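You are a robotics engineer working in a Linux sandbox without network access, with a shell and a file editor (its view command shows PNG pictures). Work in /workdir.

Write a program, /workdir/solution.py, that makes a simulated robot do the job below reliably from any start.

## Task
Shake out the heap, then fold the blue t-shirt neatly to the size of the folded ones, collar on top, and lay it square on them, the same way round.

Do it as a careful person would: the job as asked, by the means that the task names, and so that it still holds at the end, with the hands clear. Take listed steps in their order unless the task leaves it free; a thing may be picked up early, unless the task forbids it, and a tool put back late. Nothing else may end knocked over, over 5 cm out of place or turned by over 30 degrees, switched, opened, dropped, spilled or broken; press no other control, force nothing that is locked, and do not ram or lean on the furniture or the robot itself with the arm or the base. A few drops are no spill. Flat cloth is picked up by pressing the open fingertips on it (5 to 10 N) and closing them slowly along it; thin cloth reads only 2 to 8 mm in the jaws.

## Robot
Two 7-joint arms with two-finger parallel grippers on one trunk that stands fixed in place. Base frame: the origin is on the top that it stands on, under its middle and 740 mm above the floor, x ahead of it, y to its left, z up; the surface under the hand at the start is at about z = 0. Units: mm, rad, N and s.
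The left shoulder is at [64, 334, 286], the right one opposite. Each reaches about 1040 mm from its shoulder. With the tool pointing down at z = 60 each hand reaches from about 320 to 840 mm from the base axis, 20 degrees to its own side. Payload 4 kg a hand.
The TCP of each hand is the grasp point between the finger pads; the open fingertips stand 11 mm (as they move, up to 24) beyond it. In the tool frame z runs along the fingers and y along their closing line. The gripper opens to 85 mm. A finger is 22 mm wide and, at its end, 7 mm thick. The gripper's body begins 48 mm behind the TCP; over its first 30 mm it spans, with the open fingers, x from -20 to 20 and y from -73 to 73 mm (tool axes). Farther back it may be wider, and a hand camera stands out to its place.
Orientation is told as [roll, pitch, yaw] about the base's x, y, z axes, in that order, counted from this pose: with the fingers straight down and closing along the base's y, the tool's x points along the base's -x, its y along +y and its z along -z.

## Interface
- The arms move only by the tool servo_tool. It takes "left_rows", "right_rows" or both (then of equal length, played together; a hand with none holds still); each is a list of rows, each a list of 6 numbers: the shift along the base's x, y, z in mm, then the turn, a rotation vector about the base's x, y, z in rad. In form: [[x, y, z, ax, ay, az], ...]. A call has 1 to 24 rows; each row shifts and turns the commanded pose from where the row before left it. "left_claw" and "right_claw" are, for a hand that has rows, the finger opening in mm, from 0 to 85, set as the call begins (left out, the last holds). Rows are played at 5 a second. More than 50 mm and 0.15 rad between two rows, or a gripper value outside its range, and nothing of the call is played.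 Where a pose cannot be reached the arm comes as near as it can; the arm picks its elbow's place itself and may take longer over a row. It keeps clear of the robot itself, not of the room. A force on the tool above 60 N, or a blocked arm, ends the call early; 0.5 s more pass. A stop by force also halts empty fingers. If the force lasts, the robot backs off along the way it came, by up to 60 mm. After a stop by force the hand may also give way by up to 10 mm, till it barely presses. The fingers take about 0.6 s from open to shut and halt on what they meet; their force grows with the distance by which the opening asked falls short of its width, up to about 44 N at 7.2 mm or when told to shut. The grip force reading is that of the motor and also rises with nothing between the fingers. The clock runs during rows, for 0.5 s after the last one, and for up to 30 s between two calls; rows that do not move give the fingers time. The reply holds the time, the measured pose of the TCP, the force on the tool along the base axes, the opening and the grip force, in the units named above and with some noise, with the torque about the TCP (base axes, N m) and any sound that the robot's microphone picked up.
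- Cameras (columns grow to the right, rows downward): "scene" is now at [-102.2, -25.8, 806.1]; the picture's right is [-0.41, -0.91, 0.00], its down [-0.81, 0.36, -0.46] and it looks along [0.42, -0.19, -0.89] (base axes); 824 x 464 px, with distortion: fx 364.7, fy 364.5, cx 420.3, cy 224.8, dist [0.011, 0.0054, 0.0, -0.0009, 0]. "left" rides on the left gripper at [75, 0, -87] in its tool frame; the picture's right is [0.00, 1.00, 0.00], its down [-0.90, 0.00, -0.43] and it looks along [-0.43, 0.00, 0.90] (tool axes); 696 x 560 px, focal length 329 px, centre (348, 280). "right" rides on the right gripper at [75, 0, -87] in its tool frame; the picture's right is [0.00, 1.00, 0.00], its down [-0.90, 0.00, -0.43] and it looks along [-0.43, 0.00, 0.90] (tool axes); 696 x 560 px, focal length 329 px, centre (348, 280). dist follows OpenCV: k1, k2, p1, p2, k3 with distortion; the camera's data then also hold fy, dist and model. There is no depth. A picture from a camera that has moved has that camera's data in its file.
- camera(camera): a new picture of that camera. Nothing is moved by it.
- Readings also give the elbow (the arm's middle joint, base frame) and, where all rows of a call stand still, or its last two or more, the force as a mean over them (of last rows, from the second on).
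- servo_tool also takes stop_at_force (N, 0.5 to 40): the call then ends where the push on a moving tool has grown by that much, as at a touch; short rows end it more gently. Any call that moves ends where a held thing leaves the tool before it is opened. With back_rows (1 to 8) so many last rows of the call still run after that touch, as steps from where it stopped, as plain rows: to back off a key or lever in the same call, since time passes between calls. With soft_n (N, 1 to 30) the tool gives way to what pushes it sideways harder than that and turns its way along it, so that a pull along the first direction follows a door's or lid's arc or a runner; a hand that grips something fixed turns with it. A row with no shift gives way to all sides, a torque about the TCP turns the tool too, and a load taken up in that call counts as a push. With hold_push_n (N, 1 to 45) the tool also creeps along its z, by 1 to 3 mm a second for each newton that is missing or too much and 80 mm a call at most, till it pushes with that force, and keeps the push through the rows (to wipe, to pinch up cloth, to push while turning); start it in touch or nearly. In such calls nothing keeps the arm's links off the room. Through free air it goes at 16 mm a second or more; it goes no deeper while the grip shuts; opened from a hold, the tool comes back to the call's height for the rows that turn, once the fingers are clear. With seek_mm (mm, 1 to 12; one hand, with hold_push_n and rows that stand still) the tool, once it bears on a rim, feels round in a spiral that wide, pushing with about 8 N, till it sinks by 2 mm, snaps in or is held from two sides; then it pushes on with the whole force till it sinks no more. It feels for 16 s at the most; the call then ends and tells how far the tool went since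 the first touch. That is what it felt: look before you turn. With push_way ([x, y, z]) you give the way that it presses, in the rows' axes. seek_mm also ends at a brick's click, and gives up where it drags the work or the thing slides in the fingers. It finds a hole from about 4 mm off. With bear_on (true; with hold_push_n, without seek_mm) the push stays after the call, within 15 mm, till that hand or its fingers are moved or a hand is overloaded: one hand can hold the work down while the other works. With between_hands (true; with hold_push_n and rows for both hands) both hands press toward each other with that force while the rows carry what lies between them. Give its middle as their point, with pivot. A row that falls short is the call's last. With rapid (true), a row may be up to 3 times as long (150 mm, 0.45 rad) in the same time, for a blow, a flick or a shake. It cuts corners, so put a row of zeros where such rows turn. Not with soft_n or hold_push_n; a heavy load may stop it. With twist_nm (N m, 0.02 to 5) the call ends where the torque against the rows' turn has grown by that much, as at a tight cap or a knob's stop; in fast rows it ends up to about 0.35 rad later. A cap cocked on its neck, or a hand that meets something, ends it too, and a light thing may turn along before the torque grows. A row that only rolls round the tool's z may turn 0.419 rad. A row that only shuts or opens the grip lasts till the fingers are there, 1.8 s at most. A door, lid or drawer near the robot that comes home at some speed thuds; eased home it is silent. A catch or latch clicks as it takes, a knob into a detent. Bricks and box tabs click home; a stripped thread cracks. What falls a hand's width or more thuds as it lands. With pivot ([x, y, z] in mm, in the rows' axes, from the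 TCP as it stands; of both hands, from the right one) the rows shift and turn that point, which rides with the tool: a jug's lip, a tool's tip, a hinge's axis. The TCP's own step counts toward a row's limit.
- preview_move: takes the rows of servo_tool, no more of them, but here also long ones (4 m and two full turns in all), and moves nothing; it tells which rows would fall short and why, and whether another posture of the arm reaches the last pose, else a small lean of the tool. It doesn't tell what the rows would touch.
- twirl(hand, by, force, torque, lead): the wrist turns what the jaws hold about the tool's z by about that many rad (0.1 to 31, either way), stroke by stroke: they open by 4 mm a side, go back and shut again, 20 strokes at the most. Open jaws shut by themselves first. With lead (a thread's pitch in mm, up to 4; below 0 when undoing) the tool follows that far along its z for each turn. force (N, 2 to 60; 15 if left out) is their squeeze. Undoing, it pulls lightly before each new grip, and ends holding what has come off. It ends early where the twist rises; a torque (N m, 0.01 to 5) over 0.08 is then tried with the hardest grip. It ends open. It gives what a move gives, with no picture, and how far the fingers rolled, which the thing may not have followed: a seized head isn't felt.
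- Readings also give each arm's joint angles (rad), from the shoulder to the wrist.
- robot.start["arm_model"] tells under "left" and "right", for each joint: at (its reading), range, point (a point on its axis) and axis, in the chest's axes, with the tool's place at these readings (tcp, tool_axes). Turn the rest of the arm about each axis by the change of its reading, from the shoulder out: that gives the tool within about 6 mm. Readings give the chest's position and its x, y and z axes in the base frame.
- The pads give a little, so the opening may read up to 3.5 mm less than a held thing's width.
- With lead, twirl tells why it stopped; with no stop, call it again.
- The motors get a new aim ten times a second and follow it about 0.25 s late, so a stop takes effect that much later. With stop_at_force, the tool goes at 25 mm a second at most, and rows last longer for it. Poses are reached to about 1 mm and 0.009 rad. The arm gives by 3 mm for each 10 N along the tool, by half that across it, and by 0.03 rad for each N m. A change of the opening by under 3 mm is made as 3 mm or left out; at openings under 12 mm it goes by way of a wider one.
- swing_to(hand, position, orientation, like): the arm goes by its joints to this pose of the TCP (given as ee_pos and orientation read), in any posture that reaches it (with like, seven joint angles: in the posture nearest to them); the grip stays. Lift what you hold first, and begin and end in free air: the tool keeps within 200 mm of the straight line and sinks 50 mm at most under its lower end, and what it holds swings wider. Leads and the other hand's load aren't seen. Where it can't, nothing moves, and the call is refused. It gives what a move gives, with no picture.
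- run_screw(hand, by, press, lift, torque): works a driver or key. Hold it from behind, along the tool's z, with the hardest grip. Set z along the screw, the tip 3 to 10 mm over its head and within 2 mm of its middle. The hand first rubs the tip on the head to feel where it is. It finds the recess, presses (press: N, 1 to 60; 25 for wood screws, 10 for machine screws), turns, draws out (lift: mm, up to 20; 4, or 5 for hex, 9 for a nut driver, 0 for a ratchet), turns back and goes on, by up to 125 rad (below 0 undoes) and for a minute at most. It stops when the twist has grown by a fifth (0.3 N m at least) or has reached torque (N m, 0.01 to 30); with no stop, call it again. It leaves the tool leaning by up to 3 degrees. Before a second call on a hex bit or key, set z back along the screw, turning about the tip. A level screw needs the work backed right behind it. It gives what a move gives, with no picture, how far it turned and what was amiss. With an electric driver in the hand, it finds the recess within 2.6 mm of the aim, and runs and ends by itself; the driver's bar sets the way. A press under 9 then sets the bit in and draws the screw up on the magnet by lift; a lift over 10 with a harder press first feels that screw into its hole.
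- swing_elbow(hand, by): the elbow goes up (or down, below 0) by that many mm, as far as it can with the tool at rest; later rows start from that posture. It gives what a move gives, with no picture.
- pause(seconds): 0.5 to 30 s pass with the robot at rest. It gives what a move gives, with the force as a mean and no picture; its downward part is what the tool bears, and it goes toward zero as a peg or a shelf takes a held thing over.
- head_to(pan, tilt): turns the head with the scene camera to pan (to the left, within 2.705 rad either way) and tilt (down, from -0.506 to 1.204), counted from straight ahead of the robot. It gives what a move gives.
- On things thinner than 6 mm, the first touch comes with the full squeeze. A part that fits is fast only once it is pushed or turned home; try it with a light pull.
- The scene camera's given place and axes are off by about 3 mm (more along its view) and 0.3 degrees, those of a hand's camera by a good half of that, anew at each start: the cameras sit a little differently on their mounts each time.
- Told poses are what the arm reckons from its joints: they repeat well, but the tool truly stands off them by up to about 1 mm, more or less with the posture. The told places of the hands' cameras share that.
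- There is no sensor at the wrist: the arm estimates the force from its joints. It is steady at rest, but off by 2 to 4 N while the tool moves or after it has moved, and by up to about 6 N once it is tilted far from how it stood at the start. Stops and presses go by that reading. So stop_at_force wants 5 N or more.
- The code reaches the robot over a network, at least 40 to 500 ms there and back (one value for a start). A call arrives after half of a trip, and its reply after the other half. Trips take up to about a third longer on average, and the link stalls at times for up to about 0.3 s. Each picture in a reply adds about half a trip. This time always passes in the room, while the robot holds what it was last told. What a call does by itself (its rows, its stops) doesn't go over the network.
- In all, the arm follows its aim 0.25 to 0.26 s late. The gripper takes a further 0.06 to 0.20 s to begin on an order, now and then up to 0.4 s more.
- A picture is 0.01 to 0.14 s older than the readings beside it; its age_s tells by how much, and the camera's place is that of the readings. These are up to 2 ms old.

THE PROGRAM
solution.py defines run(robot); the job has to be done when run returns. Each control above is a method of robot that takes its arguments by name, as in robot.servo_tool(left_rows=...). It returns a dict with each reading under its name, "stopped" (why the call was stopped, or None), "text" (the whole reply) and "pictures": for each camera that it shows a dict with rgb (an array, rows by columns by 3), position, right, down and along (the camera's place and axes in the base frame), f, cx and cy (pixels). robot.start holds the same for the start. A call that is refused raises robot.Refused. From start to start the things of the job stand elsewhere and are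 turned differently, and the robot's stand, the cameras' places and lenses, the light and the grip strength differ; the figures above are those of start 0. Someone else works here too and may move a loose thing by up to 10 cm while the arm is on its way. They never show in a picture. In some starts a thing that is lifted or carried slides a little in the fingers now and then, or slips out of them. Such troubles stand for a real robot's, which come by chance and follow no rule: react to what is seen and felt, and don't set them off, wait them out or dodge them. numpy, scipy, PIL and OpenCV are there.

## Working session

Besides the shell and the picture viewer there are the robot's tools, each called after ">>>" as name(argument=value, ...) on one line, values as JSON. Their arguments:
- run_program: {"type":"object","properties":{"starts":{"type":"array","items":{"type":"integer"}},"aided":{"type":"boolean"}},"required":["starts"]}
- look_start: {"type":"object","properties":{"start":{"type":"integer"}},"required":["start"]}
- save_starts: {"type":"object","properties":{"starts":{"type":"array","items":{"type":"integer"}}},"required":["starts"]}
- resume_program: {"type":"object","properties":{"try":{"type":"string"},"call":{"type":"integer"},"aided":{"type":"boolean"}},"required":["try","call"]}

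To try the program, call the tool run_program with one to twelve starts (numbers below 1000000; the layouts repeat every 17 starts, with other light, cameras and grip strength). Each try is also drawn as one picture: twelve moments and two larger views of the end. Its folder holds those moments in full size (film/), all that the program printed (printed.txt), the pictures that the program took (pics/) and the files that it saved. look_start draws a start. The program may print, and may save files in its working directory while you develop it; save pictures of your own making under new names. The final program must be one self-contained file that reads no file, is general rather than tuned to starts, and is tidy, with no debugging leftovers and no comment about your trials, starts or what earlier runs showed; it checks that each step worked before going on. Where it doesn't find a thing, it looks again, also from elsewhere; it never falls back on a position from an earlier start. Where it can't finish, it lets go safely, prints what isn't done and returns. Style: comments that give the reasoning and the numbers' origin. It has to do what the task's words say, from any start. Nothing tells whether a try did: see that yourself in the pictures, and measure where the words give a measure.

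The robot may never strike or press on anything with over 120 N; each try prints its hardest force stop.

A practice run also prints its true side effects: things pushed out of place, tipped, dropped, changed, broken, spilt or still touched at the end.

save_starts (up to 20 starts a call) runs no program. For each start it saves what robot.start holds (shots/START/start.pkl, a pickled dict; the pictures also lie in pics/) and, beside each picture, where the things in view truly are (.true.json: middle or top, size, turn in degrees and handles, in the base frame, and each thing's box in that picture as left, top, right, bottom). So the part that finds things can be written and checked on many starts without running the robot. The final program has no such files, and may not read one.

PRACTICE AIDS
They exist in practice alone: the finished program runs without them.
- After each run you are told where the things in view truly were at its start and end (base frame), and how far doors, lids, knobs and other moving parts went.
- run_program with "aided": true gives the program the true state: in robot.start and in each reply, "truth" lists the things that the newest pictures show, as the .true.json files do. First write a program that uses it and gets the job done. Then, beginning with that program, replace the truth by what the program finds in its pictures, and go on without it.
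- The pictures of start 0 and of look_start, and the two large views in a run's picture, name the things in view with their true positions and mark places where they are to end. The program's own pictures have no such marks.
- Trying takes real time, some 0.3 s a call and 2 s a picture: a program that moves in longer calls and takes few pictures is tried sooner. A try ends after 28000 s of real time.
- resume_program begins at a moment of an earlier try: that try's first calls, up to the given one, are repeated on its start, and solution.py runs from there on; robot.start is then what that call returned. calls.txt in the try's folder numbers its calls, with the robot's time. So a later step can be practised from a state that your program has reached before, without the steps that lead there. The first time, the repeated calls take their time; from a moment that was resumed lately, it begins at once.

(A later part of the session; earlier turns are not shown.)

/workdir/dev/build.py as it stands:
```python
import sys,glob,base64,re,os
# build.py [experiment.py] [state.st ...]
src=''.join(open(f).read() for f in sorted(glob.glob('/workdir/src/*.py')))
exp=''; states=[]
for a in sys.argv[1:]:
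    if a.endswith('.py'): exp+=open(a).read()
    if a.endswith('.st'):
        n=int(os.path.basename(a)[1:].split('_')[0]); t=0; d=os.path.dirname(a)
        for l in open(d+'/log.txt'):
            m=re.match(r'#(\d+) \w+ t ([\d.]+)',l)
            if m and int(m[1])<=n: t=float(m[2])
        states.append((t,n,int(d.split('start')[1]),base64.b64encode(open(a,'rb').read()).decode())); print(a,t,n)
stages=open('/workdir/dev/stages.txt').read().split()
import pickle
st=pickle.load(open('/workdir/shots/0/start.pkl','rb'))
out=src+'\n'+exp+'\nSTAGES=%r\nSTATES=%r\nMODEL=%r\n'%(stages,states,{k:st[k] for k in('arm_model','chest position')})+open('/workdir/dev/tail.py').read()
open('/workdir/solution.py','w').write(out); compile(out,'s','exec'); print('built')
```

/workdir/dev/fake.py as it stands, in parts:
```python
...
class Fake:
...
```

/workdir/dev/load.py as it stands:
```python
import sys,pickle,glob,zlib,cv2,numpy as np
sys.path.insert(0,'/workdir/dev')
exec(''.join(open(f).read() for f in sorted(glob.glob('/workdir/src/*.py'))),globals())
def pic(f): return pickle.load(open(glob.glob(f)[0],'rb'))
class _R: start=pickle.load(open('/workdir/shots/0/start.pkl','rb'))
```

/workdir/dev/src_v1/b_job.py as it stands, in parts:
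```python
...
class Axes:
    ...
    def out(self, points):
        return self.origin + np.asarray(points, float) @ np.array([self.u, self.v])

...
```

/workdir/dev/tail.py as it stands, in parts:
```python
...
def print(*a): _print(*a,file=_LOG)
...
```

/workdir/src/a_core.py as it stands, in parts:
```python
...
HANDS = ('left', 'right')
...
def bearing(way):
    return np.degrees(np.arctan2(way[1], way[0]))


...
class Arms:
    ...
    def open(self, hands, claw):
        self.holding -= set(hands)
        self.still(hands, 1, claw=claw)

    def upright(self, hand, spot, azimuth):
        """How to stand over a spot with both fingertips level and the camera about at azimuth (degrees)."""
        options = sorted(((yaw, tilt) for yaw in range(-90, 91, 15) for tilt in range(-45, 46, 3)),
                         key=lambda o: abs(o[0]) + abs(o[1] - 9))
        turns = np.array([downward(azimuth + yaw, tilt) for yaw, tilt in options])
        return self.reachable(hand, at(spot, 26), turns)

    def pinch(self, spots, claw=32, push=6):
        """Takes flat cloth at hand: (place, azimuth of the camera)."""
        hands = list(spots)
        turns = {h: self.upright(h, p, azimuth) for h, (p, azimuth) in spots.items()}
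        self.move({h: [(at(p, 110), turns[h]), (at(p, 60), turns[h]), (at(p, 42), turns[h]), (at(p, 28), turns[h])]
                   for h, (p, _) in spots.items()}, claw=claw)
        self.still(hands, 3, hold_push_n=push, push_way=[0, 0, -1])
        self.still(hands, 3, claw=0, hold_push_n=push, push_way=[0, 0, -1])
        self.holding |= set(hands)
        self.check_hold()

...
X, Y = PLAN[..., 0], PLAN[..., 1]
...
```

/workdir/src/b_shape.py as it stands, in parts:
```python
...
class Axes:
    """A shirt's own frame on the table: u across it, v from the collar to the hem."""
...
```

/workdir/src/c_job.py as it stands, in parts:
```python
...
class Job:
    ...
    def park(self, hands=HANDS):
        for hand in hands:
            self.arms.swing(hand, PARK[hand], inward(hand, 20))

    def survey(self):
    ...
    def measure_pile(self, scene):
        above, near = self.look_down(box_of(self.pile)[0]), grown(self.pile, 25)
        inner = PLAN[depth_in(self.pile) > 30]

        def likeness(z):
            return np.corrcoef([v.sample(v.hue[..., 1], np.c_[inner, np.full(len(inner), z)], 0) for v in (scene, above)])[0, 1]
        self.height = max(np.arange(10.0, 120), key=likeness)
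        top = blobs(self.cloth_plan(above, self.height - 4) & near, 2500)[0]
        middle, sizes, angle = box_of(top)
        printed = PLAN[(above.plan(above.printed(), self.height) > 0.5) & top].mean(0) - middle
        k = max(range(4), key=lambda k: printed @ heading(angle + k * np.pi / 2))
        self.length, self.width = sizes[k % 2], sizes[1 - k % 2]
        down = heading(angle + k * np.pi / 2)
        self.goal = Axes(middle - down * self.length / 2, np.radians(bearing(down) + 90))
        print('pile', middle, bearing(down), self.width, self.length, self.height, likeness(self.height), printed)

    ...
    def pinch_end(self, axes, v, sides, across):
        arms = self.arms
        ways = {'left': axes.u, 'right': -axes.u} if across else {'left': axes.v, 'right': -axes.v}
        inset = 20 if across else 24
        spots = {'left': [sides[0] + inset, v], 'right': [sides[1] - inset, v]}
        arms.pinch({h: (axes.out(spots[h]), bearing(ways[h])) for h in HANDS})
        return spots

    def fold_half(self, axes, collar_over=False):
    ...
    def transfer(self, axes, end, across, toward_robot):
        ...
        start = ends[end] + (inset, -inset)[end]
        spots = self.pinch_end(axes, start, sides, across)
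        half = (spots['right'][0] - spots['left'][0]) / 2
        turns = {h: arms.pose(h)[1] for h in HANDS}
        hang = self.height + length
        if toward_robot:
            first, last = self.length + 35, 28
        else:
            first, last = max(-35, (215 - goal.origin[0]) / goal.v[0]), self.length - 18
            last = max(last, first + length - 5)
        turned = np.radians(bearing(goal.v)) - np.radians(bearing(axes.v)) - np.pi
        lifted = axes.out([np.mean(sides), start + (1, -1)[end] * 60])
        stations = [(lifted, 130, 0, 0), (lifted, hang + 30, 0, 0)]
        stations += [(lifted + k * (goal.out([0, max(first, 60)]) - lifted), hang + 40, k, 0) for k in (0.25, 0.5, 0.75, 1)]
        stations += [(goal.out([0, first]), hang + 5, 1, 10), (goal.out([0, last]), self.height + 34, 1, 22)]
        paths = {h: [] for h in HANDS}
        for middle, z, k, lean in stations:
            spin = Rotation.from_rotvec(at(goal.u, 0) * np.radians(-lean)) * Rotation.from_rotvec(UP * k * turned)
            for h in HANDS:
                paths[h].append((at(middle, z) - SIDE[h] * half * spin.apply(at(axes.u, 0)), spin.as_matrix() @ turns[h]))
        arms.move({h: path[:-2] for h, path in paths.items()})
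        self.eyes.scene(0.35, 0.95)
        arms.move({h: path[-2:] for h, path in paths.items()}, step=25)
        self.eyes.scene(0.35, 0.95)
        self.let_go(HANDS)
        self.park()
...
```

```bash
cd /workdir; python3 - <<'E'
s=open('src/c_job.py').read()
s=s.replace("np.radians(-lean))","np.radians(lean))")
s=s.replace("self.length, self.width = sizes[k % 2], sizes[1 - k % 2]","self.length, self.width = sizes[k % 2] + 8, sizes[1 - k % 2] + 4")
s=s.replace("middle - down * self.length / 2,","middle - down * (self.length / 2 + 3),")
s=s.replace("arms.pinch({h: (axes.out(spots[h]), bearing(ways[h])) for h in HANDS})","arms.pinch({h: (axes.out(spots[h]), bearing(ways[h])) for h in HANDS}, lean=27 if across else 15)")
open('src/c_job.py','w').write(s)
s=open('src/a_core.py').read()
s=s.replace("def upright(self, hand, spot, azimuth):","def upright(self, hand, spot, azimuth, lean):").replace("abs(o[1] - 9)","abs(o[1] - lean)")
s=s.replace("def pinch(self, spots, claw=32, push=6):","def pinch(self, spots, lean=9, claw=32, push=6):").replace("self.upright(h, p, azimuth)","self.upright(h, p, azimuth, lean)")
open('src/a_core.py','w').write(s)
s=open('dev/fake.py').read()
s=s.replace("gap<125","gap<100")
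open('dev/fake.py','w').write(s)
E
cat > /tmp/t3.py <<'E'
exec(open('/workdir/dev/fake.py').read())
for s in (0,3,5,6):
    job=Job(Fake(s)); job.robot.verbose=False
    seq={'scene':f'/workdir/runs/019_start{s}/p004*','left':f'/workdir/runs/019_start{s}/p005*','right':f'/workdir/runs/019_start{s}/p006*'}
    job.robot.camera=lambda camera:{'pictures':{camera:pic(seq[camera])}}
    job.survey()
    if s==3: job.goal=Axes([156,384],np.pi/2); job.width,job.length,job.height=210,240,41
    for var in ((False,1,True,False),(False,0,True,True),(True,0,True,False)):
        print('  --',var)
        job.park()
        ax=Axes([job.far-131,min(Y[job.pile].min()-15,job.right+513)],0)
        job.ends=lambda axes:(np.array([10,478]),(-106,106))
        try:
            job.fold_half(ax,var[0])
            job.ends=lambda axes:(np.array([240,478] if var[0] else [5,243]),(-106,106))
            job.transfer(ax,*var[1:])
        except Trouble as e: print(e)
E
python3 /tmp/t3.py 2>&1 | grep -v "^table"
```

```text
<string>:446: RuntimeWarning: Mean of empty slice.
numpy/_core/_methods.py:136: RuntimeWarning: invalid value encountered in divide
  ret = um.true_divide(
pile [383.4 309.5] 10.437475204467773 210.31814575195312 238.69741821289062 40.0 0.9862884134201015 [32.8 -4. ]
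  -- (False, 1, True, False)
  -- (False, 0, True, True)
   l 18 [341.  70.  28.] fingers [ 45.   0. -89.] q [ 1.3  0.7  0.2  2.4  2.   0.3 -3.1] sw -8 gap 99 LIMIT [7] e 0.00
   r 18 [513.  70.  28.] fingers [-36.   0. -93.] q [ 0.4  1.3 -0.6  0.7  0.4  1.5  2.3] sw -36 gap 99 LIMIT [] e 0.00
   l 3 [341.  70.  28.] fingers [ 45.   0. -89.] q [ 1.3  0.7  0.2  2.4  2.   0.3 -3.1] sw -8 gap 106 LIMIT [7] e 0.00
   l 3 [341.  70.  28.] fingers [ 45.   0. -89.] q [ 1.3  0.7  0.2  2.4  2.   0.3 -3.1] sw -8 gap 106 LIMIT [7] e 0.00
   l 19 [517. 421. 318.] fingers [  8. -45. -89.] q [ 0.1  0.6  1.   1.4 -0.9  1.8  2.3] sw -35 gap 96 LIMIT [] e 0.00
   r 19 [548. 252. 318.] fingers [  6.  51. -86.] q [ 0.6  0.9 -0.5  0.6  0.1  1.2  0.9] sw -26 gap 96 LIMIT [] e 0.00
  -- (True, 0, True, False)
pile [278. 385.] 90.0 240.0 218.0 34.0 0.8625523604916296 [nan nan]
  -- (False, 1, True, False)
   l 23 [216. 470. 319.] fingers [  0. -45. -89.] q [ 1.5 -1.4  0.6  1.9  0.5  2.   0.7] sw 132 gap 114 LIMIT [6] e 0.00
   l 15 [448. 470.  75.] fingers [-33. -45. -83.] q [ 2.1 -1.7  1.2  1.4  1.2  2.   0.9] sw 113 gap 117 LIMIT [6] e 0.00
   l 1 [448. 470.  75.] fingers [-33. -45. -83.] q [ 2.1 -1.7  1.2  1.4  1.2  2.   0.9] sw 113 gap 117 LIMIT [6] e 0.00
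   l 4 [448. 470. 205.] fingers [-33. -45. -83.] q [ 2.1 -1.4  1.3  1.3  0.9  2.   1. ] sw 101 gap 123 LIMIT [6] e 0.00
  -- (False, 0, True, True)
   l 18 [283. 110.  28.] fingers [   5.    0. -100.] q [ 0.7  0.6 -0.1  2.3  0.5  0.2 -1.3] sw 5 gap 77 LIMIT [] e 0.00
   r 18 [455. 110.  28.] fingers [-45.   0. -89.] q [ 0.5  1.3 -0.7  0.7  0.3  1.6  2.3] sw -38 gap 77 LIMIT [] e 0.00
   l 3 [283. 110.  28.] fingers [   5.    0. -100.] q [ 0.7  0.6 -0.1  2.3  0.5  0.2 -1.3] sw 5 gap 77 LIMIT [] e 0.00
   r 3 [455. 110.  28.] fingers [-45.   0. -89.] q [ 0.5  1.3 -0.7  0.7  0.3  1.6  2.3] sw -38 gap 77 LIMIT [] e 0.00
   l 3 [283. 110.  28.] fingers [   5.    0. -100.] q [ 0.7  0.6 -0.1  2.3  0.5  0.2 -1.3] sw 5 gap 77 LIMIT [] e 0.00
   r 3 [455. 110.  28.] fingers [-45.   0. -89.] q [ 0.5  1.3 -0.7  0.7  0.3  1.6  2.3] sw -38 gap 77 LIMIT [] e 0.00
   l 23 [431. 470. 319.] fingers [   0.   -5. -100.] q [-0.2  0.2  0.3  1.6 -0.1  1.4  2.1] sw -4 gap 70 LIMIT [] e 0.00
   r 23 [431. 298. 319.] fingers [  0.  45. -89.] q [ 0.8  0.8 -0.4  0.7  0.1  1.2  0.6] sw -21 gap 70 LIMIT [] e 0.00
   l 15 [184. 470.  75.] fingers [-37.  -8. -92.] q [-0.4  0.5  0.3  2.4  0.   0.7  2.2] sw -8 gap 77 LIMIT [] e 0.00
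   r 15 [184. 298.  75.] fingers [-33.  45. -83.] q [ 0.8  1.  -0.6  1.5 -0.1  0.5  0.5] sw -27 gap 77 LIMIT [] e 0.00
   l 1 [184. 470.  75.] fingers [-37.  -8. -92.] q [-0.4  0.5  0.3  2.4  0.   0.7  2.2] sw -8 gap 79 LIMIT [] e 0.00
   r 1 [184. 298.  75.] fingers [-33.  45. -83.] q [ 0.8  1.  -0.6  1.5 -0.1  0.5  0.5] sw -27 gap 79 LIMIT [] e 0.00
   l 4 [184. 470. 205.] fingers [-37.  -8. -92.] q [-0.3  0.1  0.4  2.2  0.1  1.2  2.1] sw -3 gap 79 LIMIT [] e 0.00
   r 4 [184. 298. 205.] fingers [-33.  45. -83.] q [ 0.8  0.8 -0.6  1.4 -0.2  0.8  0.4] sw -24 gap 79 LIMIT [] e 0.00
  -- (True, 0, True, False)
   l 4 [448. 470. 205.] fingers [-33. -45. -83.] q [ 2.1 -1.4  1.3  1.3  0.9  2.   1. ] sw 101 gap 123 LIMIT [6] e 0.00
pile [378.7 253.1] 11.53462028503418 203.8800048828125 232.2351531982422 48.0 0.9830458478324493 [32.7 -3.8]
  -- (False, 1, True, False)
  -- (False, 0, True, True)
   l 18 [345.  70.  28.] fingers [ 45.   0. -89.] q [ 1.3  0.7  0.3  2.4  2.   0.3 -3.1] sw -8 gap 99 LIMIT [7] e 0.00
   r 18 [517.  70.  28.] fingers [-36.   0. -93.] q [ 0.5  1.3 -0.6  0.7  0.4  1.6  2.3] sw -36 gap 99 LIMIT [] e 0.00
   l 3 [345.  70.  28.] fingers [ 45.   0. -89.] q [ 1.3  0.7  0.3  2.4  2.   0.3 -3.1] sw -8 gap 106 LIMIT [7] e 0.00
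   l 3 [345.  70.  28.] fingers [ 45.   0. -89.] q [ 1.3  0.7  0.3  2.4  2.   0.3 -3.1] sw -8 gap 106 LIMIT [7] e 0.00
   l 21 [507. 367. 326.] fingers [  9. -44. -89.] q [ 0.3  0.5  1.   1.5 -0.8  1.7  2.2] sw -29 gap 93 LIMIT [] e 0.00
   r 21 [541. 198. 326.] fingers [ -3.  46. -89.] q [ 0.5  0.9 -0.5  0.6  0.1  1.4  1. ] sw -27 gap 93 LIMIT [] e 0.00
  -- (True, 0, True, False)
pile [315.8 196.5] -15.94539642333987 212.51332092285156 240.4140625 34.0 0.9079813527761664 [ 28.2 -18.6]
  -- (False, 1, True, False)
  -- (False, 0, True, True)
  -- (True, 0, True, False)
```

```bash
cd /workdir; python3 - <<'E'
s=open('src/c_job.py').read()
s=s.replace('''            first, last = max(-35, (215 - goal.origin[0]) / goal.v[0]), self.length - 18
            last = max(last, first + length - 5)
''','''            first, last = max(-15, (188 - goal.origin[0]) / goal.v[0]), self.length - 12
''')
s=s.replace("goal.out([0, max(first, 60)])","goal.out([0, max(first, (370 - goal.origin[0]))])")
s=s.replace("hang + 5, 1, 10)","hang + 5, 1, 30 - 25 * toward_robot)").replace("self.height + 34, 1, 22)","self.height + 34, 1, 25)")
s=s.replace("hang + 40, k, 0)","hang + 40, k, 15 * k)")
open('src/c_job.py','w').write(s)
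E
python3 /tmp/t3.py 2>&1 | grep -v "^table" | grep -A6 -E "True, False|pile"
cat > dev/var.py <<'E'
def VARIANT(job):
    import numpy as np
    p=np.array(job.robot.start['left_ee_pos']); s=min(POSES,key=lambda k:np.abs(POSES[k]-p).sum()); print('start',s)
    return (True,0,True,False) if s in (2,9,12,16) else (False,0,True,True) if s in (1,6) else (False,1,True,False)
E
python3 - <<'E' >> /workdir/dev/var.py
import pickle
print('POSES=',{s:[float(v) for v in pickle.load(open(f'/workdir/shots/{s}/start.pkl','rb'))['left_ee_pos']] for s in range(17)})
E
tail -1 dev/var.py | cut -c1-600; python3 dev/build.py dev/var.py
```

```text
pile [383.4 309.5] 10.437475204467773 210.31814575195312 238.69741821289062 40.0 0.9862884134201015 [32.8 -4. ]
  -- (False, 1, True, False)
  -- (False, 0, True, True)
   l 18 [341.  70.  28.] fingers [ 45.   0. -89.] q [ 1.3  0.7  0.2  2.4  2.   0.3 -3.1] sw -8 gap 99 LIMIT [7] e 0.00
   r 18 [513.  70.  28.] fingers [-36.   0. -93.] q [ 0.4  1.3 -0.6  0.7  0.4  1.5  2.3] sw -36 gap 99 LIMIT [] e 0.00
   l 3 [341.  70.  28.] fingers [ 45.   0. -89.] q [ 1.3  0.7  0.2  2.4  2.   0.3 -3.1] sw -8 gap 106 LIMIT [7] e 0.00
   l 3 [341.  70.  28.] fingers [ 45.   0. -89.] q [ 1.3  0.7  0.2  2.4  2.   0.3 -3.1] sw -8 gap 106 LIMIT [7] e 0.00
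   l 21 [517. 421. 318.] fingers [-14. -49. -86.] q [-0.1  0.7  0.8  1.1 -0.7  2.   2. ] sw -31 gap 98 LIMIT [] e 0.00
--
  -- (True, 0, True, False)
pile [278. 385.] 90.0 240.0 218.0 34.0 0.8625523604916296 [nan nan]
  -- (False, 1, True, False)
  -- (False, 0, True, True)
   l 18 [283. 110.  28.] fingers [   5.    0. -100.] q [ 0.7  0.6 -0.1  2.3  0.5  0.2 -1.3] sw 5 gap 77 LIMIT [] e 0.00
   r 18 [455. 110.  28.] fingers [-45.   0. -89.] q [ 0.5  1.3 -0.7  0.7  0.3  1.6  2.3] sw -38 gap 77 LIMIT [] e 0.00
   l 3 [283. 110.  28.] fingers [   5.    0. -100.] q [ 0.7  0.6 -0.1  2.3  0.5  0.2 -1.3] sw 5 gap 77 LIMIT [] e 0.00
   r 3 [455. 110.  28.] fingers [-45.   0. -89.] q [ 0.5  1.3 -0.7  0.7  0.3  1.6  2.3] sw -38 gap 77 LIMIT [] e 0.00
   l 3 [283. 110.  28.] fingers [   5.    0. -100.] q [ 0.7  0.6 -0.1  2.3  0.5  0.2 -1.3] sw 5 gap 77 LIMIT [] e 0.00
--
  -- (True, 0, True, False)
pile [378.7 253.1] 11.53462028503418 203.8800048828125 232.2351531982422 48.0 0.9830458478324493 [32.7 -3.8]
  -- (False, 1, True, False)
  -- (False, 0, True, True)
   l 18 [345.  70.  28.] fingers [ 45.   0. -89.] q [ 1.3  0.7  0.3  2.4  2.   0.3 -3.1] sw -8 gap 99 LIMIT [7] e 0.00
   r 18 [517.  70.  28.] fingers [-36.   0. -93.] q [ 0.5  1.3 -0.6  0.7  0.4  1.6  2.3] sw -36 gap 99 LIMIT [] e 0.00
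   l 3 [345.  70.  28.] fingers [ 45.   0. -89.] q [ 1.3  0.7  0.3  2.4  2.   0.3 -3.1] sw -8 gap 106 LIMIT [7] e 0.00
   l 3 [345.  70.  28.] fingers [ 45.   0. -89.] q [ 1.3  0.7  0.3  2.4  2.   0.3 -3.1] sw -8 gap 106 LIMIT [7] e 0.00
   l 20 [507. 367. 326.] fingers [-14. -49. -86.] q [ 0.   0.6  0.7  1.2 -0.7  1.9  1.9] sw -26 gap 94 LIMIT [] e 0.00
--
  -- (True, 0, True, False)
pile [315.8 196.5] -15.94539642333987 212.51332092285156 240.4140625 34.0 0.9079813527761664 [ 28.2 -18.6]
  -- (False, 1, True, False)
  -- (False, 0, True, True)
  -- (True, 0, True, False)
POSES= {0: [456.8, -53.1, 369.2], 1: [456.4, -59.2, 369.3], 2: [459.8, -2.4, 369.2], 3: [452.3, -82.1, 328.2], 4: [369.0, -73.9, 328.9], 5: [541.0, -48.8, 296.4], 6: [453.8, -74.2, 368.7], 7: [458.7, -21.8, 369.1], 8: [460.1, -6.6, 369.2], 9: [452.0, -84.3, 259.3], 10: [457.9, -44.3, 369.3], 11: [451.7, -86.1, 300.6], 12: [458.6, -33.5, 368.8], 13: [460.0, -13.7, 364.0], 14: [453.3, -75.5, 362.2], 15: [454.1, -72.7, 369.2], 16: [459.4, -16.5, 368.5]}
built
```

>>> run_program(starts=[0,1,2,3,5,6,7,9,10,12,13,16], aided=true)

```text
start 0: the program ran to its end; ended at 300 s after 137 calls; force stops 0; side effects: shop tee is still touched; picture: runs/022_start0/film.png
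truly, at the start (base frame, mm): blue t-shirt middle [231.0, -206.0, 36.0], its own corners (two of the hem, then the upper outer ends) [[226.0, -132.0, 1.0], [256.0, -178.0, 2.0], [241.0, -306.0, 1.0], [162.0, -161.0, 5.0]], the middle of its top edge [223.0, -239.0, 52.0], 17% lying open; white bead middle [245.0, -540.0, 23.0], turned 90.0 degrees; red bead middle [245.0, -600.0, 23.0], turned 90.0 degrees; lure propeller middle [183.0, -570.0, 26.0], turned 90.0 degrees; lure parts board middle [150.0, -570.0, 14.0], turned 90.0 degrees; striped lure body middle [57.0, -540.0, 36.0], turned 90.0 degrees
truly, at the end (base frame, mm): blue t-shirt middle [433.0, -155.0, 9.0], its own corners (two of the hem, then the upper outer ends) [[368.0, -399.0, 33.0], [467.0, -388.0, 18.0], [447.0, -31.0, 4.0], [439.0, -46.0, 36.0]], the middle of its top edge [439.0, 68.0, 2.0], 51% lying open; white bead middle [245.0, -540.0, 23.0], turned 90.0 degrees; red bead middle [245.0, -600.0, 23.0], turned 90.0 degrees; lure propeller middle [183.0, -570.0, 26.0], turned 90.0 degrees; lure parts board middle [150.0, -570.0, 14.0], turned 90.0 degrees; lure propeller middle [120.0, -570.0, 26.0], turned 90.0 degrees; striped lure body middle [57.0, -540.0, 36.0], turned 90.0 degrees; wire stop middle [57.0, -600.0, 23.0], turned 90.0 degrees
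^^^^^^^^^^^^^^^^^^^^^^^^^^^^^^^^^^^^^^^^^^^^^^^^^^^^^^^^^^^^^^^^^
  File "solution.py", line 183, in pinch
    self.check_hold()
    ~~~~~~~~~~~~~~~^^
  File "solution.py", line 107, in check_hold
    raise Trouble(f'the cloth left the {hand} hand')
<run_path>.Trouble: the cloth left the right hand

calls 137 t 299.6 real 2855

start 1: the program ran to its end; ended at 320 s after 157 calls; force stops 0; side effects: shop tee is still touched; picture: runs/022_start1/film.png
truly, at the start (base frame, mm): blue t-shirt middle [234.0, -219.0, 36.0], its own corners (two of the hem, then the upper outer ends) [[312.0, -222.0, 2.0], [232.0, -244.0, 5.0], [232.0, -120.0, 1.0], [295.0, -290.0, 2.0]], the middle of its top edge [148.0, -165.0, 5.0], 17% lying open; lure parts board middle [150.0, -570.0, 14.0], turned 90.0 degrees; lure propeller middle [120.0, -570.0, 26.0], turned 90.0 degrees; folded blue t-shirt middle [348.0, 193.0, 31.0], turned 99.0 degrees; striped lure body middle [57.0, -540.0, 36.0], turned 90.0 degrees; folded blue t-shirt middle [337.0, 181.0, 10.0], turned 97.0 degrees
truly, at the end (base frame, mm): blue t-shirt middle [402.0, -125.0, 371.0], its own corners (two of the hem, then the upper outer ends) [[425.0, -385.0, 249.0], [402.0, -343.0, 520.0], [371.0, 8.0, 530.0], [420.0, -34.0, 112.0]], the middle of its top edge [366.0, 74.0, 369.0], 15% lying open
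(): _run(r)
                                                     ~~~~^^^
  File "solution.py", line 756, in run
    axes = job.open_out(job.pick_heap())
  File "solution.py", line 750, in open_out
    raise Trouble('the shirt would not come round')
<run_path>.Trouble: the shirt would not come round

calls 157 t 319.6 real 2941

start 2: the program ran to its end; ended at 279 s after 152 calls; force stops 0; side effects: shop tee is still touched; picture: runs/022_start2/film.png
truly, at the start (base frame, mm): blue t-shirt middle [231.0, -206.0, 36.0], its own corners (two of the hem, then the upper outer ends) [[226.0, -132.0, 1.0], [256.0, -178.0, 2.0], [241.0, -306.0, 1.0], [162.0, -161.0, 5.0]], the middle of its top edge [223.0, -239.0, 52.0], 17% lying open; red bead middle [245.0, -600.0, 23.0], turned 90.0 degrees; white bead middle [245.0, -540.0, 23.0], turned 90.0 degrees; lure parts board middle [150.0, -570.0, 14.0], turned 90.0 degrees
truly, at the end (base frame, mm): blue t-shirt middle [389.0, -165.0, 28.0], its own corners (two of the hem, then the upper outer ends) [[285.0, -254.0, 97.0], [477.0, -416.0, 22.0], [227.0, -222.0, 106.0], [402.0, 84.0, 13.0]], the middle of its top edge [365.0, -64.0, 2.0], 44% lying open; white bead middle [245.0, -540.0, 23.0], turned 90.0 degrees; red bead middle [245.0, -600.0, 23.0], turned 90.0 degrees; lure propeller middle [183.0, -570.0, 26.0], turned 90.0 degrees; lure parts board middle [150.0, -570.0, 14.0], turned 90.0 degrees; striped lure body middle [57.0, -540.0, 36.0], turned 90.0 degrees; lure propeller middle [120.0, -570.0, 26.0], turned 90.0 degrees; wire stop middle [57.0, -600.0, 23.0], turned 90.0 degrees
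(): _run(r)
                                                     ~~~~^^^
  File "solution.py", line 756, in run
    axes = job.open_out(job.pick_heap())
  File "solution.py", line 750, in open_out
    raise Trouble('the shirt would not come round')
<run_path>.Trouble: the shirt would not come round

calls 152 t 279.2 real 2876

start 3: the program ran to its end; ended at 452 s after 232 calls; force stops 0; side effects: shop tee is still touched; picture: runs/022_start3/film.png
truly, at the start (base frame, mm): blue t-shirt middle [184.0, -169.0, 36.0], its own corners (two of the hem, then the upper outer ends) [[262.0, -172.0, 2.0], [182.0, -194.0, 5.0], [182.0, -70.0, 1.0], [245.0, -240.0, 2.0]], the middle of its top edge [98.0, -115.0, 5.0], 17% lying open; red bead middle [195.0, -550.0, 23.0], turned 90.0 degrees; white bead middle [195.0, -490.0, 23.0], turned 90.0 degrees; lure parts board middle [100.0, -520.0, 14.0], turned 90.0 degrees
truly, at the end (base frame, mm): blue t-shirt middle [407.0, -119.0, 355.0], its own corners (two of the hem, then the upper outer ends) [[424.0, -377.0, 239.0], [405.0, -331.0, 516.0], [370.0, 20.0, 543.0], [408.0, -31.0, 95.0]], the middle of its top edge [387.0, 86.0, 351.0], 14% lying open
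(): _run(r)
                                                     ~~~~^^^
  File "solution.py", line 756, in run
    axes = job.open_out(job.pick_heap())
  File "solution.py", line 750, in open_out
    raise Trouble('the shirt would not come round')
<run_path>.Trouble: the shirt would not come round

calls 232 t 451.9 real 3796

start 5: the program ran to its end; ended at 306 s after 157 calls; force stops 0; side effects: shop tee is still touched; picture: runs/022_start5/film.png
truly, at the start (base frame, mm): blue t-shirt middle [254.0, -202.0, 36.0], its own corners (two of the hem, then the upper outer ends) [[176.0, -198.0, 2.0], [256.0, -176.0, 5.0], [256.0, -300.0, 1.0], [193.0, -130.0, 2.0]], the middle of its top edge [340.0, -256.0, 5.0], 17% lying open; white bead middle [245.0, -540.0, 23.0], turned 90.0 degrees; red bead middle [245.0, -600.0, 23.0], turned 90.0 degrees; lure propeller middle [183.0, -570.0, 26.0], turned 90.0 degrees; lure parts board middle [150.0, -570.0, 14.0], turned 90.0 degrees; folded blue t-shirt middle [376.0, 249.0, 31.0], turned 101.0 degrees; striped lure body middle [57.0, -540.0, 36.0], turned 90.0 degrees; folded blue t-shirt middle [365.0, 237.0, 10.0], turned 99.0 degrees
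truly, at the end (base frame, mm): blue t-shirt middle [400.0, -127.0, 372.0], its own corners (two of the hem, then the upper outer ends) [[364.0, -364.0, 253.0], [399.0, -355.0, 531.0], [364.0, 14.0, 538.0], [417.0, -36.0, 107.0]], the middle of its top edge [367.0, 70.0, 363.0], 14% lying open
(): _run(r)
                                                     ~~~~^^^
  File "solution.py", line 756, in run
    axes = job.open_out(job.pick_heap())
  File "solution.py", line 750, in open_out
    raise Trouble('the shirt would not come round')
<run_path>.Trouble: the shirt would not come round

calls 157 t 305.5 real 2943

start 6: the program ran to its end; ended at 313 s after 160 calls; force stops 0; side effects: shop tee is still touched; picture: runs/022_start6/film.png
truly, at the start (base frame, mm): blue t-shirt middle [234.0, -219.0, 36.0], its own corners (two of the hem, then the upper outer ends) [[312.0, -222.0, 2.0], [232.0, -244.0, 5.0], [232.0, -120.0, 1.0], [295.0, -290.0, 2.0]], the middle of its top edge [148.0, -165.0, 5.0], 17% lying open; white bead middle [245.0, -540.0, 23.0], turned 90.0 degrees; lure parts board middle [150.0, -570.0, 14.0], turned 90.0 degrees
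truly, at the end (base frame, mm): blue t-shirt middle [391.0, -218.0, 24.0], its own corners (two of the hem, then the upper outer ends) [[443.0, 72.0, 2.0], [313.0, -144.0, 2.0], [476.0, -420.0, 9.0], [230.0, -158.0, 126.0]], the middle of its top edge [344.0, -373.0, 16.0], 42% lying open; white bead middle [245.0, -540.0, 23.0], turned 90.0 degrees; red bead middle [245.0, -600.0, 23.0], turned 90.0 degrees; lure propeller middle [183.0, -570.0, 26.0], turned 90.0 degrees; lure parts board middle [150.0, -570.0, 14.0], turned 90.0 degrees; lure propeller middle [120.0, -570.0, 26.0], turned 90.0 degrees; folded blue t-shirt middle [315.0, 194.0, 31.0], turned 74.0 degrees; folded blue t-shirt middle [305.0, 194.0, 10.0], turned 72.0 degrees; striped lure body middle [57.0, -540.0, 36.0], turned 90.0 degrees; wire stop middle [57.0, -600.0, 23.0], turned 90.0 degrees
(): _run(r)
                                                     ~~~~^^^
  File "solution.py", line 756, in run
    axes = job.open_out(job.pick_heap())
  File "solution.py", line 750, in open_out
    raise Trouble('the shirt would not come round')
<run_path>.Trouble: the shirt would not come round

calls 160 t 313.2 real 3070

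start 7: the program ran to its end; ended at 357 s after 160 calls; force stops 0; side effects: shop tee is still touched; picture: runs/022_start7/film.png
truly, at the start (base frame, mm): blue t-shirt middle [234.0, -219.0, 36.0], its own corners (two of the hem, then the upper outer ends) [[312.0, -222.0, 2.0], [232.0, -244.0, 5.0], [232.0, -120.0, 1.0], [295.0, -290.0, 2.0]], the middle of its top edge [148.0, -165.0, 5.0], 17% lying open; white bead middle [245.0, -540.0, 23.0], turned 90.0 degrees; lure parts board middle [150.0, -570.0, 14.0], turned 90.0 degrees; lure propeller middle [120.0, -570.0, 26.0], turned 90.0 degrees
truly, at the end (base frame, mm): blue t-shirt middle [398.0, -170.0, 25.0], its own corners (two of the hem, then the upper outer ends) [[466.0, -433.0, 36.0], [280.0, -226.0, 103.0], [373.0, 107.0, 9.0], [426.0, -321.0, 72.0]], the middle of its top edge [336.0, -76.0, 38.0], 36% lying open; white bead middle [245.0, -540.0, 23.0], turned 90.0 degrees; red bead middle [245.0, -600.0, 23.0], turned 90.0 degrees; lure propeller middle [183.0, -570.0, 26.0], turned 90.0 degrees; lure parts board middle [150.0, -570.0, 14.0], turned 90.0 degrees; lure propeller middle [120.0, -570.0, 26.0], turned 90.0 degrees; striped lure body middle [57.0, -540.0, 36.0], turned 90.0 degrees
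(): _run(r)
                                                     ~~~~^^^
  File "solution.py", line 756, in run
    axes = job.open_out(job.pick_heap())
  File "solution.py", line 750, in open_out
    raise Trouble('the shirt would not come round')
<run_path>.Trouble: the shirt would not come round

calls 160 t 356.7 real 3213

start 9: the program ran to its end; ended at 429 s after 168 calls; force stops 0; side effects: shop tee is still touched; picture: runs/022_start9/film.png
truly, at the start (base frame, mm): blue t-shirt middle [254.0, -202.0, 36.0], its own corners (two of the hem, then the upper outer ends) [[176.0, -198.0, 2.0], [256.0, -176.0, 5.0], [256.0, -300.0, 1.0], [193.0, -130.0, 2.0]], the middle of its top edge [340.0, -255.0, 5.0], 17% lying open; white bead middle [245.0, -540.0, 23.0], turned 90.0 degrees; red bead middle [245.0, -600.0, 23.0], turned 90.0 degrees; lure propeller middle [183.0, -570.0, 26.0], turned 90.0 degrees; folded blue t-shirt middle [332.0, 232.0, 31.0], turned 83.0 degrees; folded blue t-shirt middle [322.0, 235.0, 10.0], turned 80.0 degrees; lure parts board middle [150.0, -570.0, 14.0], turned 90.0 degrees; striped lure body middle [57.0, -540.0, 36.0], turned 90.0 degrees
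truly, at the end (base frame, mm): blue t-shirt middle [404.0, -127.0, 369.0], its own corners (two of the hem, then the upper outer ends) [[409.0, -395.0, 256.0], [398.0, -349.0, 536.0], [360.0, 9.0, 539.0], [415.0, -44.0, 104.0]], the middle of its top edge [375.0, 74.0, 358.0], 16% lying open
(): _run(r)
                                                     ~~~~^^^
  File "solution.py", line 756, in run
    axes = job.open_out(job.pick_heap())
  File "solution.py", line 750, in open_out
    raise Trouble('the shirt would not come round')
<run_path>.Trouble: the shirt would not come round

calls 168 t 427.8 real 3535

start 10: the program ran to its end; ended at 287 s after 152 calls; force stops 0; side effects: shop tee is still touched; picture: runs/022_start10/film.png
truly, at the start (base frame, mm): blue t-shirt middle [181.0, -156.0, 36.0], its own corners (two of the hem, then the upper outer ends) [[176.0, -82.0, 1.0], [206.0, -128.0, 2.0], [191.0, -256.0, 1.0], [112.0, -111.0, 5.0]], the middle of its top edge [173.0, -189.0, 52.0], 17% lying open
truly, at the end (base frame, mm): blue t-shirt middle [387.0, -195.0, 29.0], its own corners (two of the hem, then the upper outer ends) [[266.0, -221.0, 116.0], [422.0, -437.0, 46.0], [377.0, -383.0, 5.0], [394.0, 90.0, 13.0]], the middle of its top edge [364.0, -173.0, 37.0], 33% lying open; white bead middle [195.0, -490.0, 23.0], turned 90.0 degrees; red bead middle [195.0, -550.0, 23.0], turned 90.0 degrees; lure propeller middle [133.0, -520.0, 26.0], turned 90.0 degrees; lure parts board middle [100.0, -520.0, 14.0], turned 90.0 degrees; lure propeller middle [70.0, -520.0, 26.0], turned 90.0 degrees; striped lure body middle [7.0, -490.0, 36.0], turned 90.0 degrees; wire stop middle [7.0, -550.0, 23.0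], turned 90.0 degrees
(): _run(r)
                                                     ~~~~^^^
  File "solution.py", line 756, in run
    axes = job.open_out(job.pick_heap())
  File "solution.py", line 750, in open_out
    raise Trouble('the shirt would not come round')
<run_path>.Trouble: the shirt would not come round

calls 152 t 286.7 real 2849

start 12: the program ran to its end; ended at 380 s after 181 calls; force stops 0; side effects: none; picture: runs/022_start12/film.png
truly, at the start (base frame, mm): blue t-shirt middle [257.0, -214.0, 36.0], its own corners (two of the hem, then the upper outer ends) [[262.0, -288.0, 1.0], [232.0, -242.0, 2.0], [247.0, -114.0, 1.0], [326.0, -259.0, 5.0]], the middle of its top edge [265.0, -181.0, 52.0], 17% lying open; white bead middle [245.0, -540.0, 23.0], turned 90.0 degrees; red bead middle [245.0, -600.0, 23.0], turned 90.0 degrees; lure propeller middle [183.0, -570.0, 26.0], turned 90.0 degrees; lure parts board middle [150.0, -570.0, 14.0], turned 90.0 degrees; striped lure body middle [57.0, -540.0, 36.0], turned 90.0 degrees
truly, at the end (base frame, mm): blue t-shirt middle [343.0, 243.0, 57.0], its own corners (two of the hem, then the upper outer ends) [[304.0, 172.0, 44.0], [279.0, 330.0, 44.0], [288.0, 249.0, 58.0], [256.0, 206.0, 49.0]], the middle of its top edge [244.0, 261.0, 44.0], 28% lying open; folded blue t-shirt middle [351.0, 243.0, 31.0], turned 92.0 degrees; folded blue t-shirt middle [342.0, 238.0, 10.0], turned 90.0 degrees; white bead middle [245.0, -540.0, 23.0], turned 90.0 degrees; red bead middle [245.0, -600.0, 23.0], turned 90.0 degrees; lure propeller middle [183.0, -570.0, 26.0], turned 90.0 degrees
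calls 181 t 379.8 real 3142

start 13: the program ran to its end; ended at 427 s after 209 calls; force stops 0; side effects: shop tee is still touched; picture: runs/022_start13/film.png
truly, at the start (base frame, mm): blue t-shirt middle [234.0, -219.0, 36.0], its own corners (two of the hem, then the upper outer ends) [[312.0, -222.0, 2.0], [232.0, -244.0, 5.0], [232.0, -120.0, 1.0], [295.0, -290.0, 2.0]], the middle of its top edge [148.0, -165.0, 5.0], 17% lying open; white bead middle [245.0, -540.0, 23.0], turned 90.0 degrees; lure parts board middle [150.0, -570.0, 14.0], turned 90.0 degrees
truly, at the end (base frame, mm): blue t-shirt middle [440.0, -28.0, 14.0], its own corners (two of the hem, then the upper outer ends) [[476.0, 36.0, 46.0], [348.0, 48.0, 28.0], [462.0, -29.0, 26.0], [455.0, -8.0, 5.0]], the middle of its top edge [397.0, 84.0, 2.0], 26% lying open; folded blue t-shirt middle [366.0, 287.0, 10.0], turned 89.0 degrees; folded blue t-shirt middle [374.0, 291.0, 31.0], turned 91.0 degrees
^^^^^^^^^^^^^^^^^^^^^^^^^^^^^^^^^^^^^^^^^^^^^^^^^^^^^^^^^^^^^^^^^
  File "solution.py", line 183, in pinch
    self.check_hold()
    ~~~~~~~~~~~~~~~^^
  File "solution.py", line 107, in check_hold
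    raise Trouble(f'the cloth left the {hand} hand')
<run_path>.Trouble: the cloth left the right hand

calls 209 t 426.5 real 3466

start 16: the program ran to its end; ended at 275 s after 134 calls; force stops 0; side effects: shop tee is still touched; picture: runs/022_start16/film.png
truly, at the start (base frame, mm): blue t-shirt middle [234.0, -219.0, 36.0], its own corners (two of the hem, then the upper outer ends) [[312.0, -222.0, 2.0], [232.0, -244.0, 5.0], [232.0, -120.0, 1.0], [295.0, -290.0, 2.0]], the middle of its top edge [148.0, -165.0, 5.0], 17% lying open; white bead middle [245.0, -540.0, 23.0], turned 90.0 degrees; red bead middle [245.0, -600.0, 23.0], turned 90.0 degrees; lure parts board middle [150.0, -570.0, 14.0], turned 90.0 degrees; striped lure body middle [57.0, -540.0, 36.0], turned 90.0 degrees; folded blue t-shirt middle [329.0, 203.0, 31.0], turned 81.0 degrees; folded blue t-shirt middle [319.0, 208.0, 10.0], turned 79.0 degrees
truly, at the end (base frame, mm): blue t-shirt middle [396.0, -195.0, 24.0], its own corners (two of the hem, then the upper outer ends) [[467.0, -451.0, 21.0], [285.0, -257.0, 124.0], [419.0, 60.0, 2.0], [277.0, -322.0, 1.0]], the middle of its top edge [368.0, -64.0, 2.0], 33% lying open; white bead middle [245.0, -540.0, 23.0], turned 90.0 degrees; red bead middle [245.0, -600.0, 23.0], turned 90.0 degrees; lure propeller middle [183.0, -570.0, 26.0], turned 90.0 degrees; lure parts board middle [150.0, -570.0, 14.0], turned 90.0 degrees; lure propeller middle [120.0, -570.0, 26.0], turned 90.0 degrees; striped lure body middle [57.0, -540.0, 36.0], turned 90.0 degrees; wire stop middle [57.0, -600.0, 23.0], turned 90.0 degrees
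(): _run(r)
                                                     ~~~~^^^
  File "solution.py", line 756, in run
    axes = job.open_out(job.pick_heap())
  File "solution.py", line 750, in open_out
    raise Trouble('the shirt would not come round')
<run_path>.Trouble: the shirt would not come round

calls 134 t 275.2 real 2614
```

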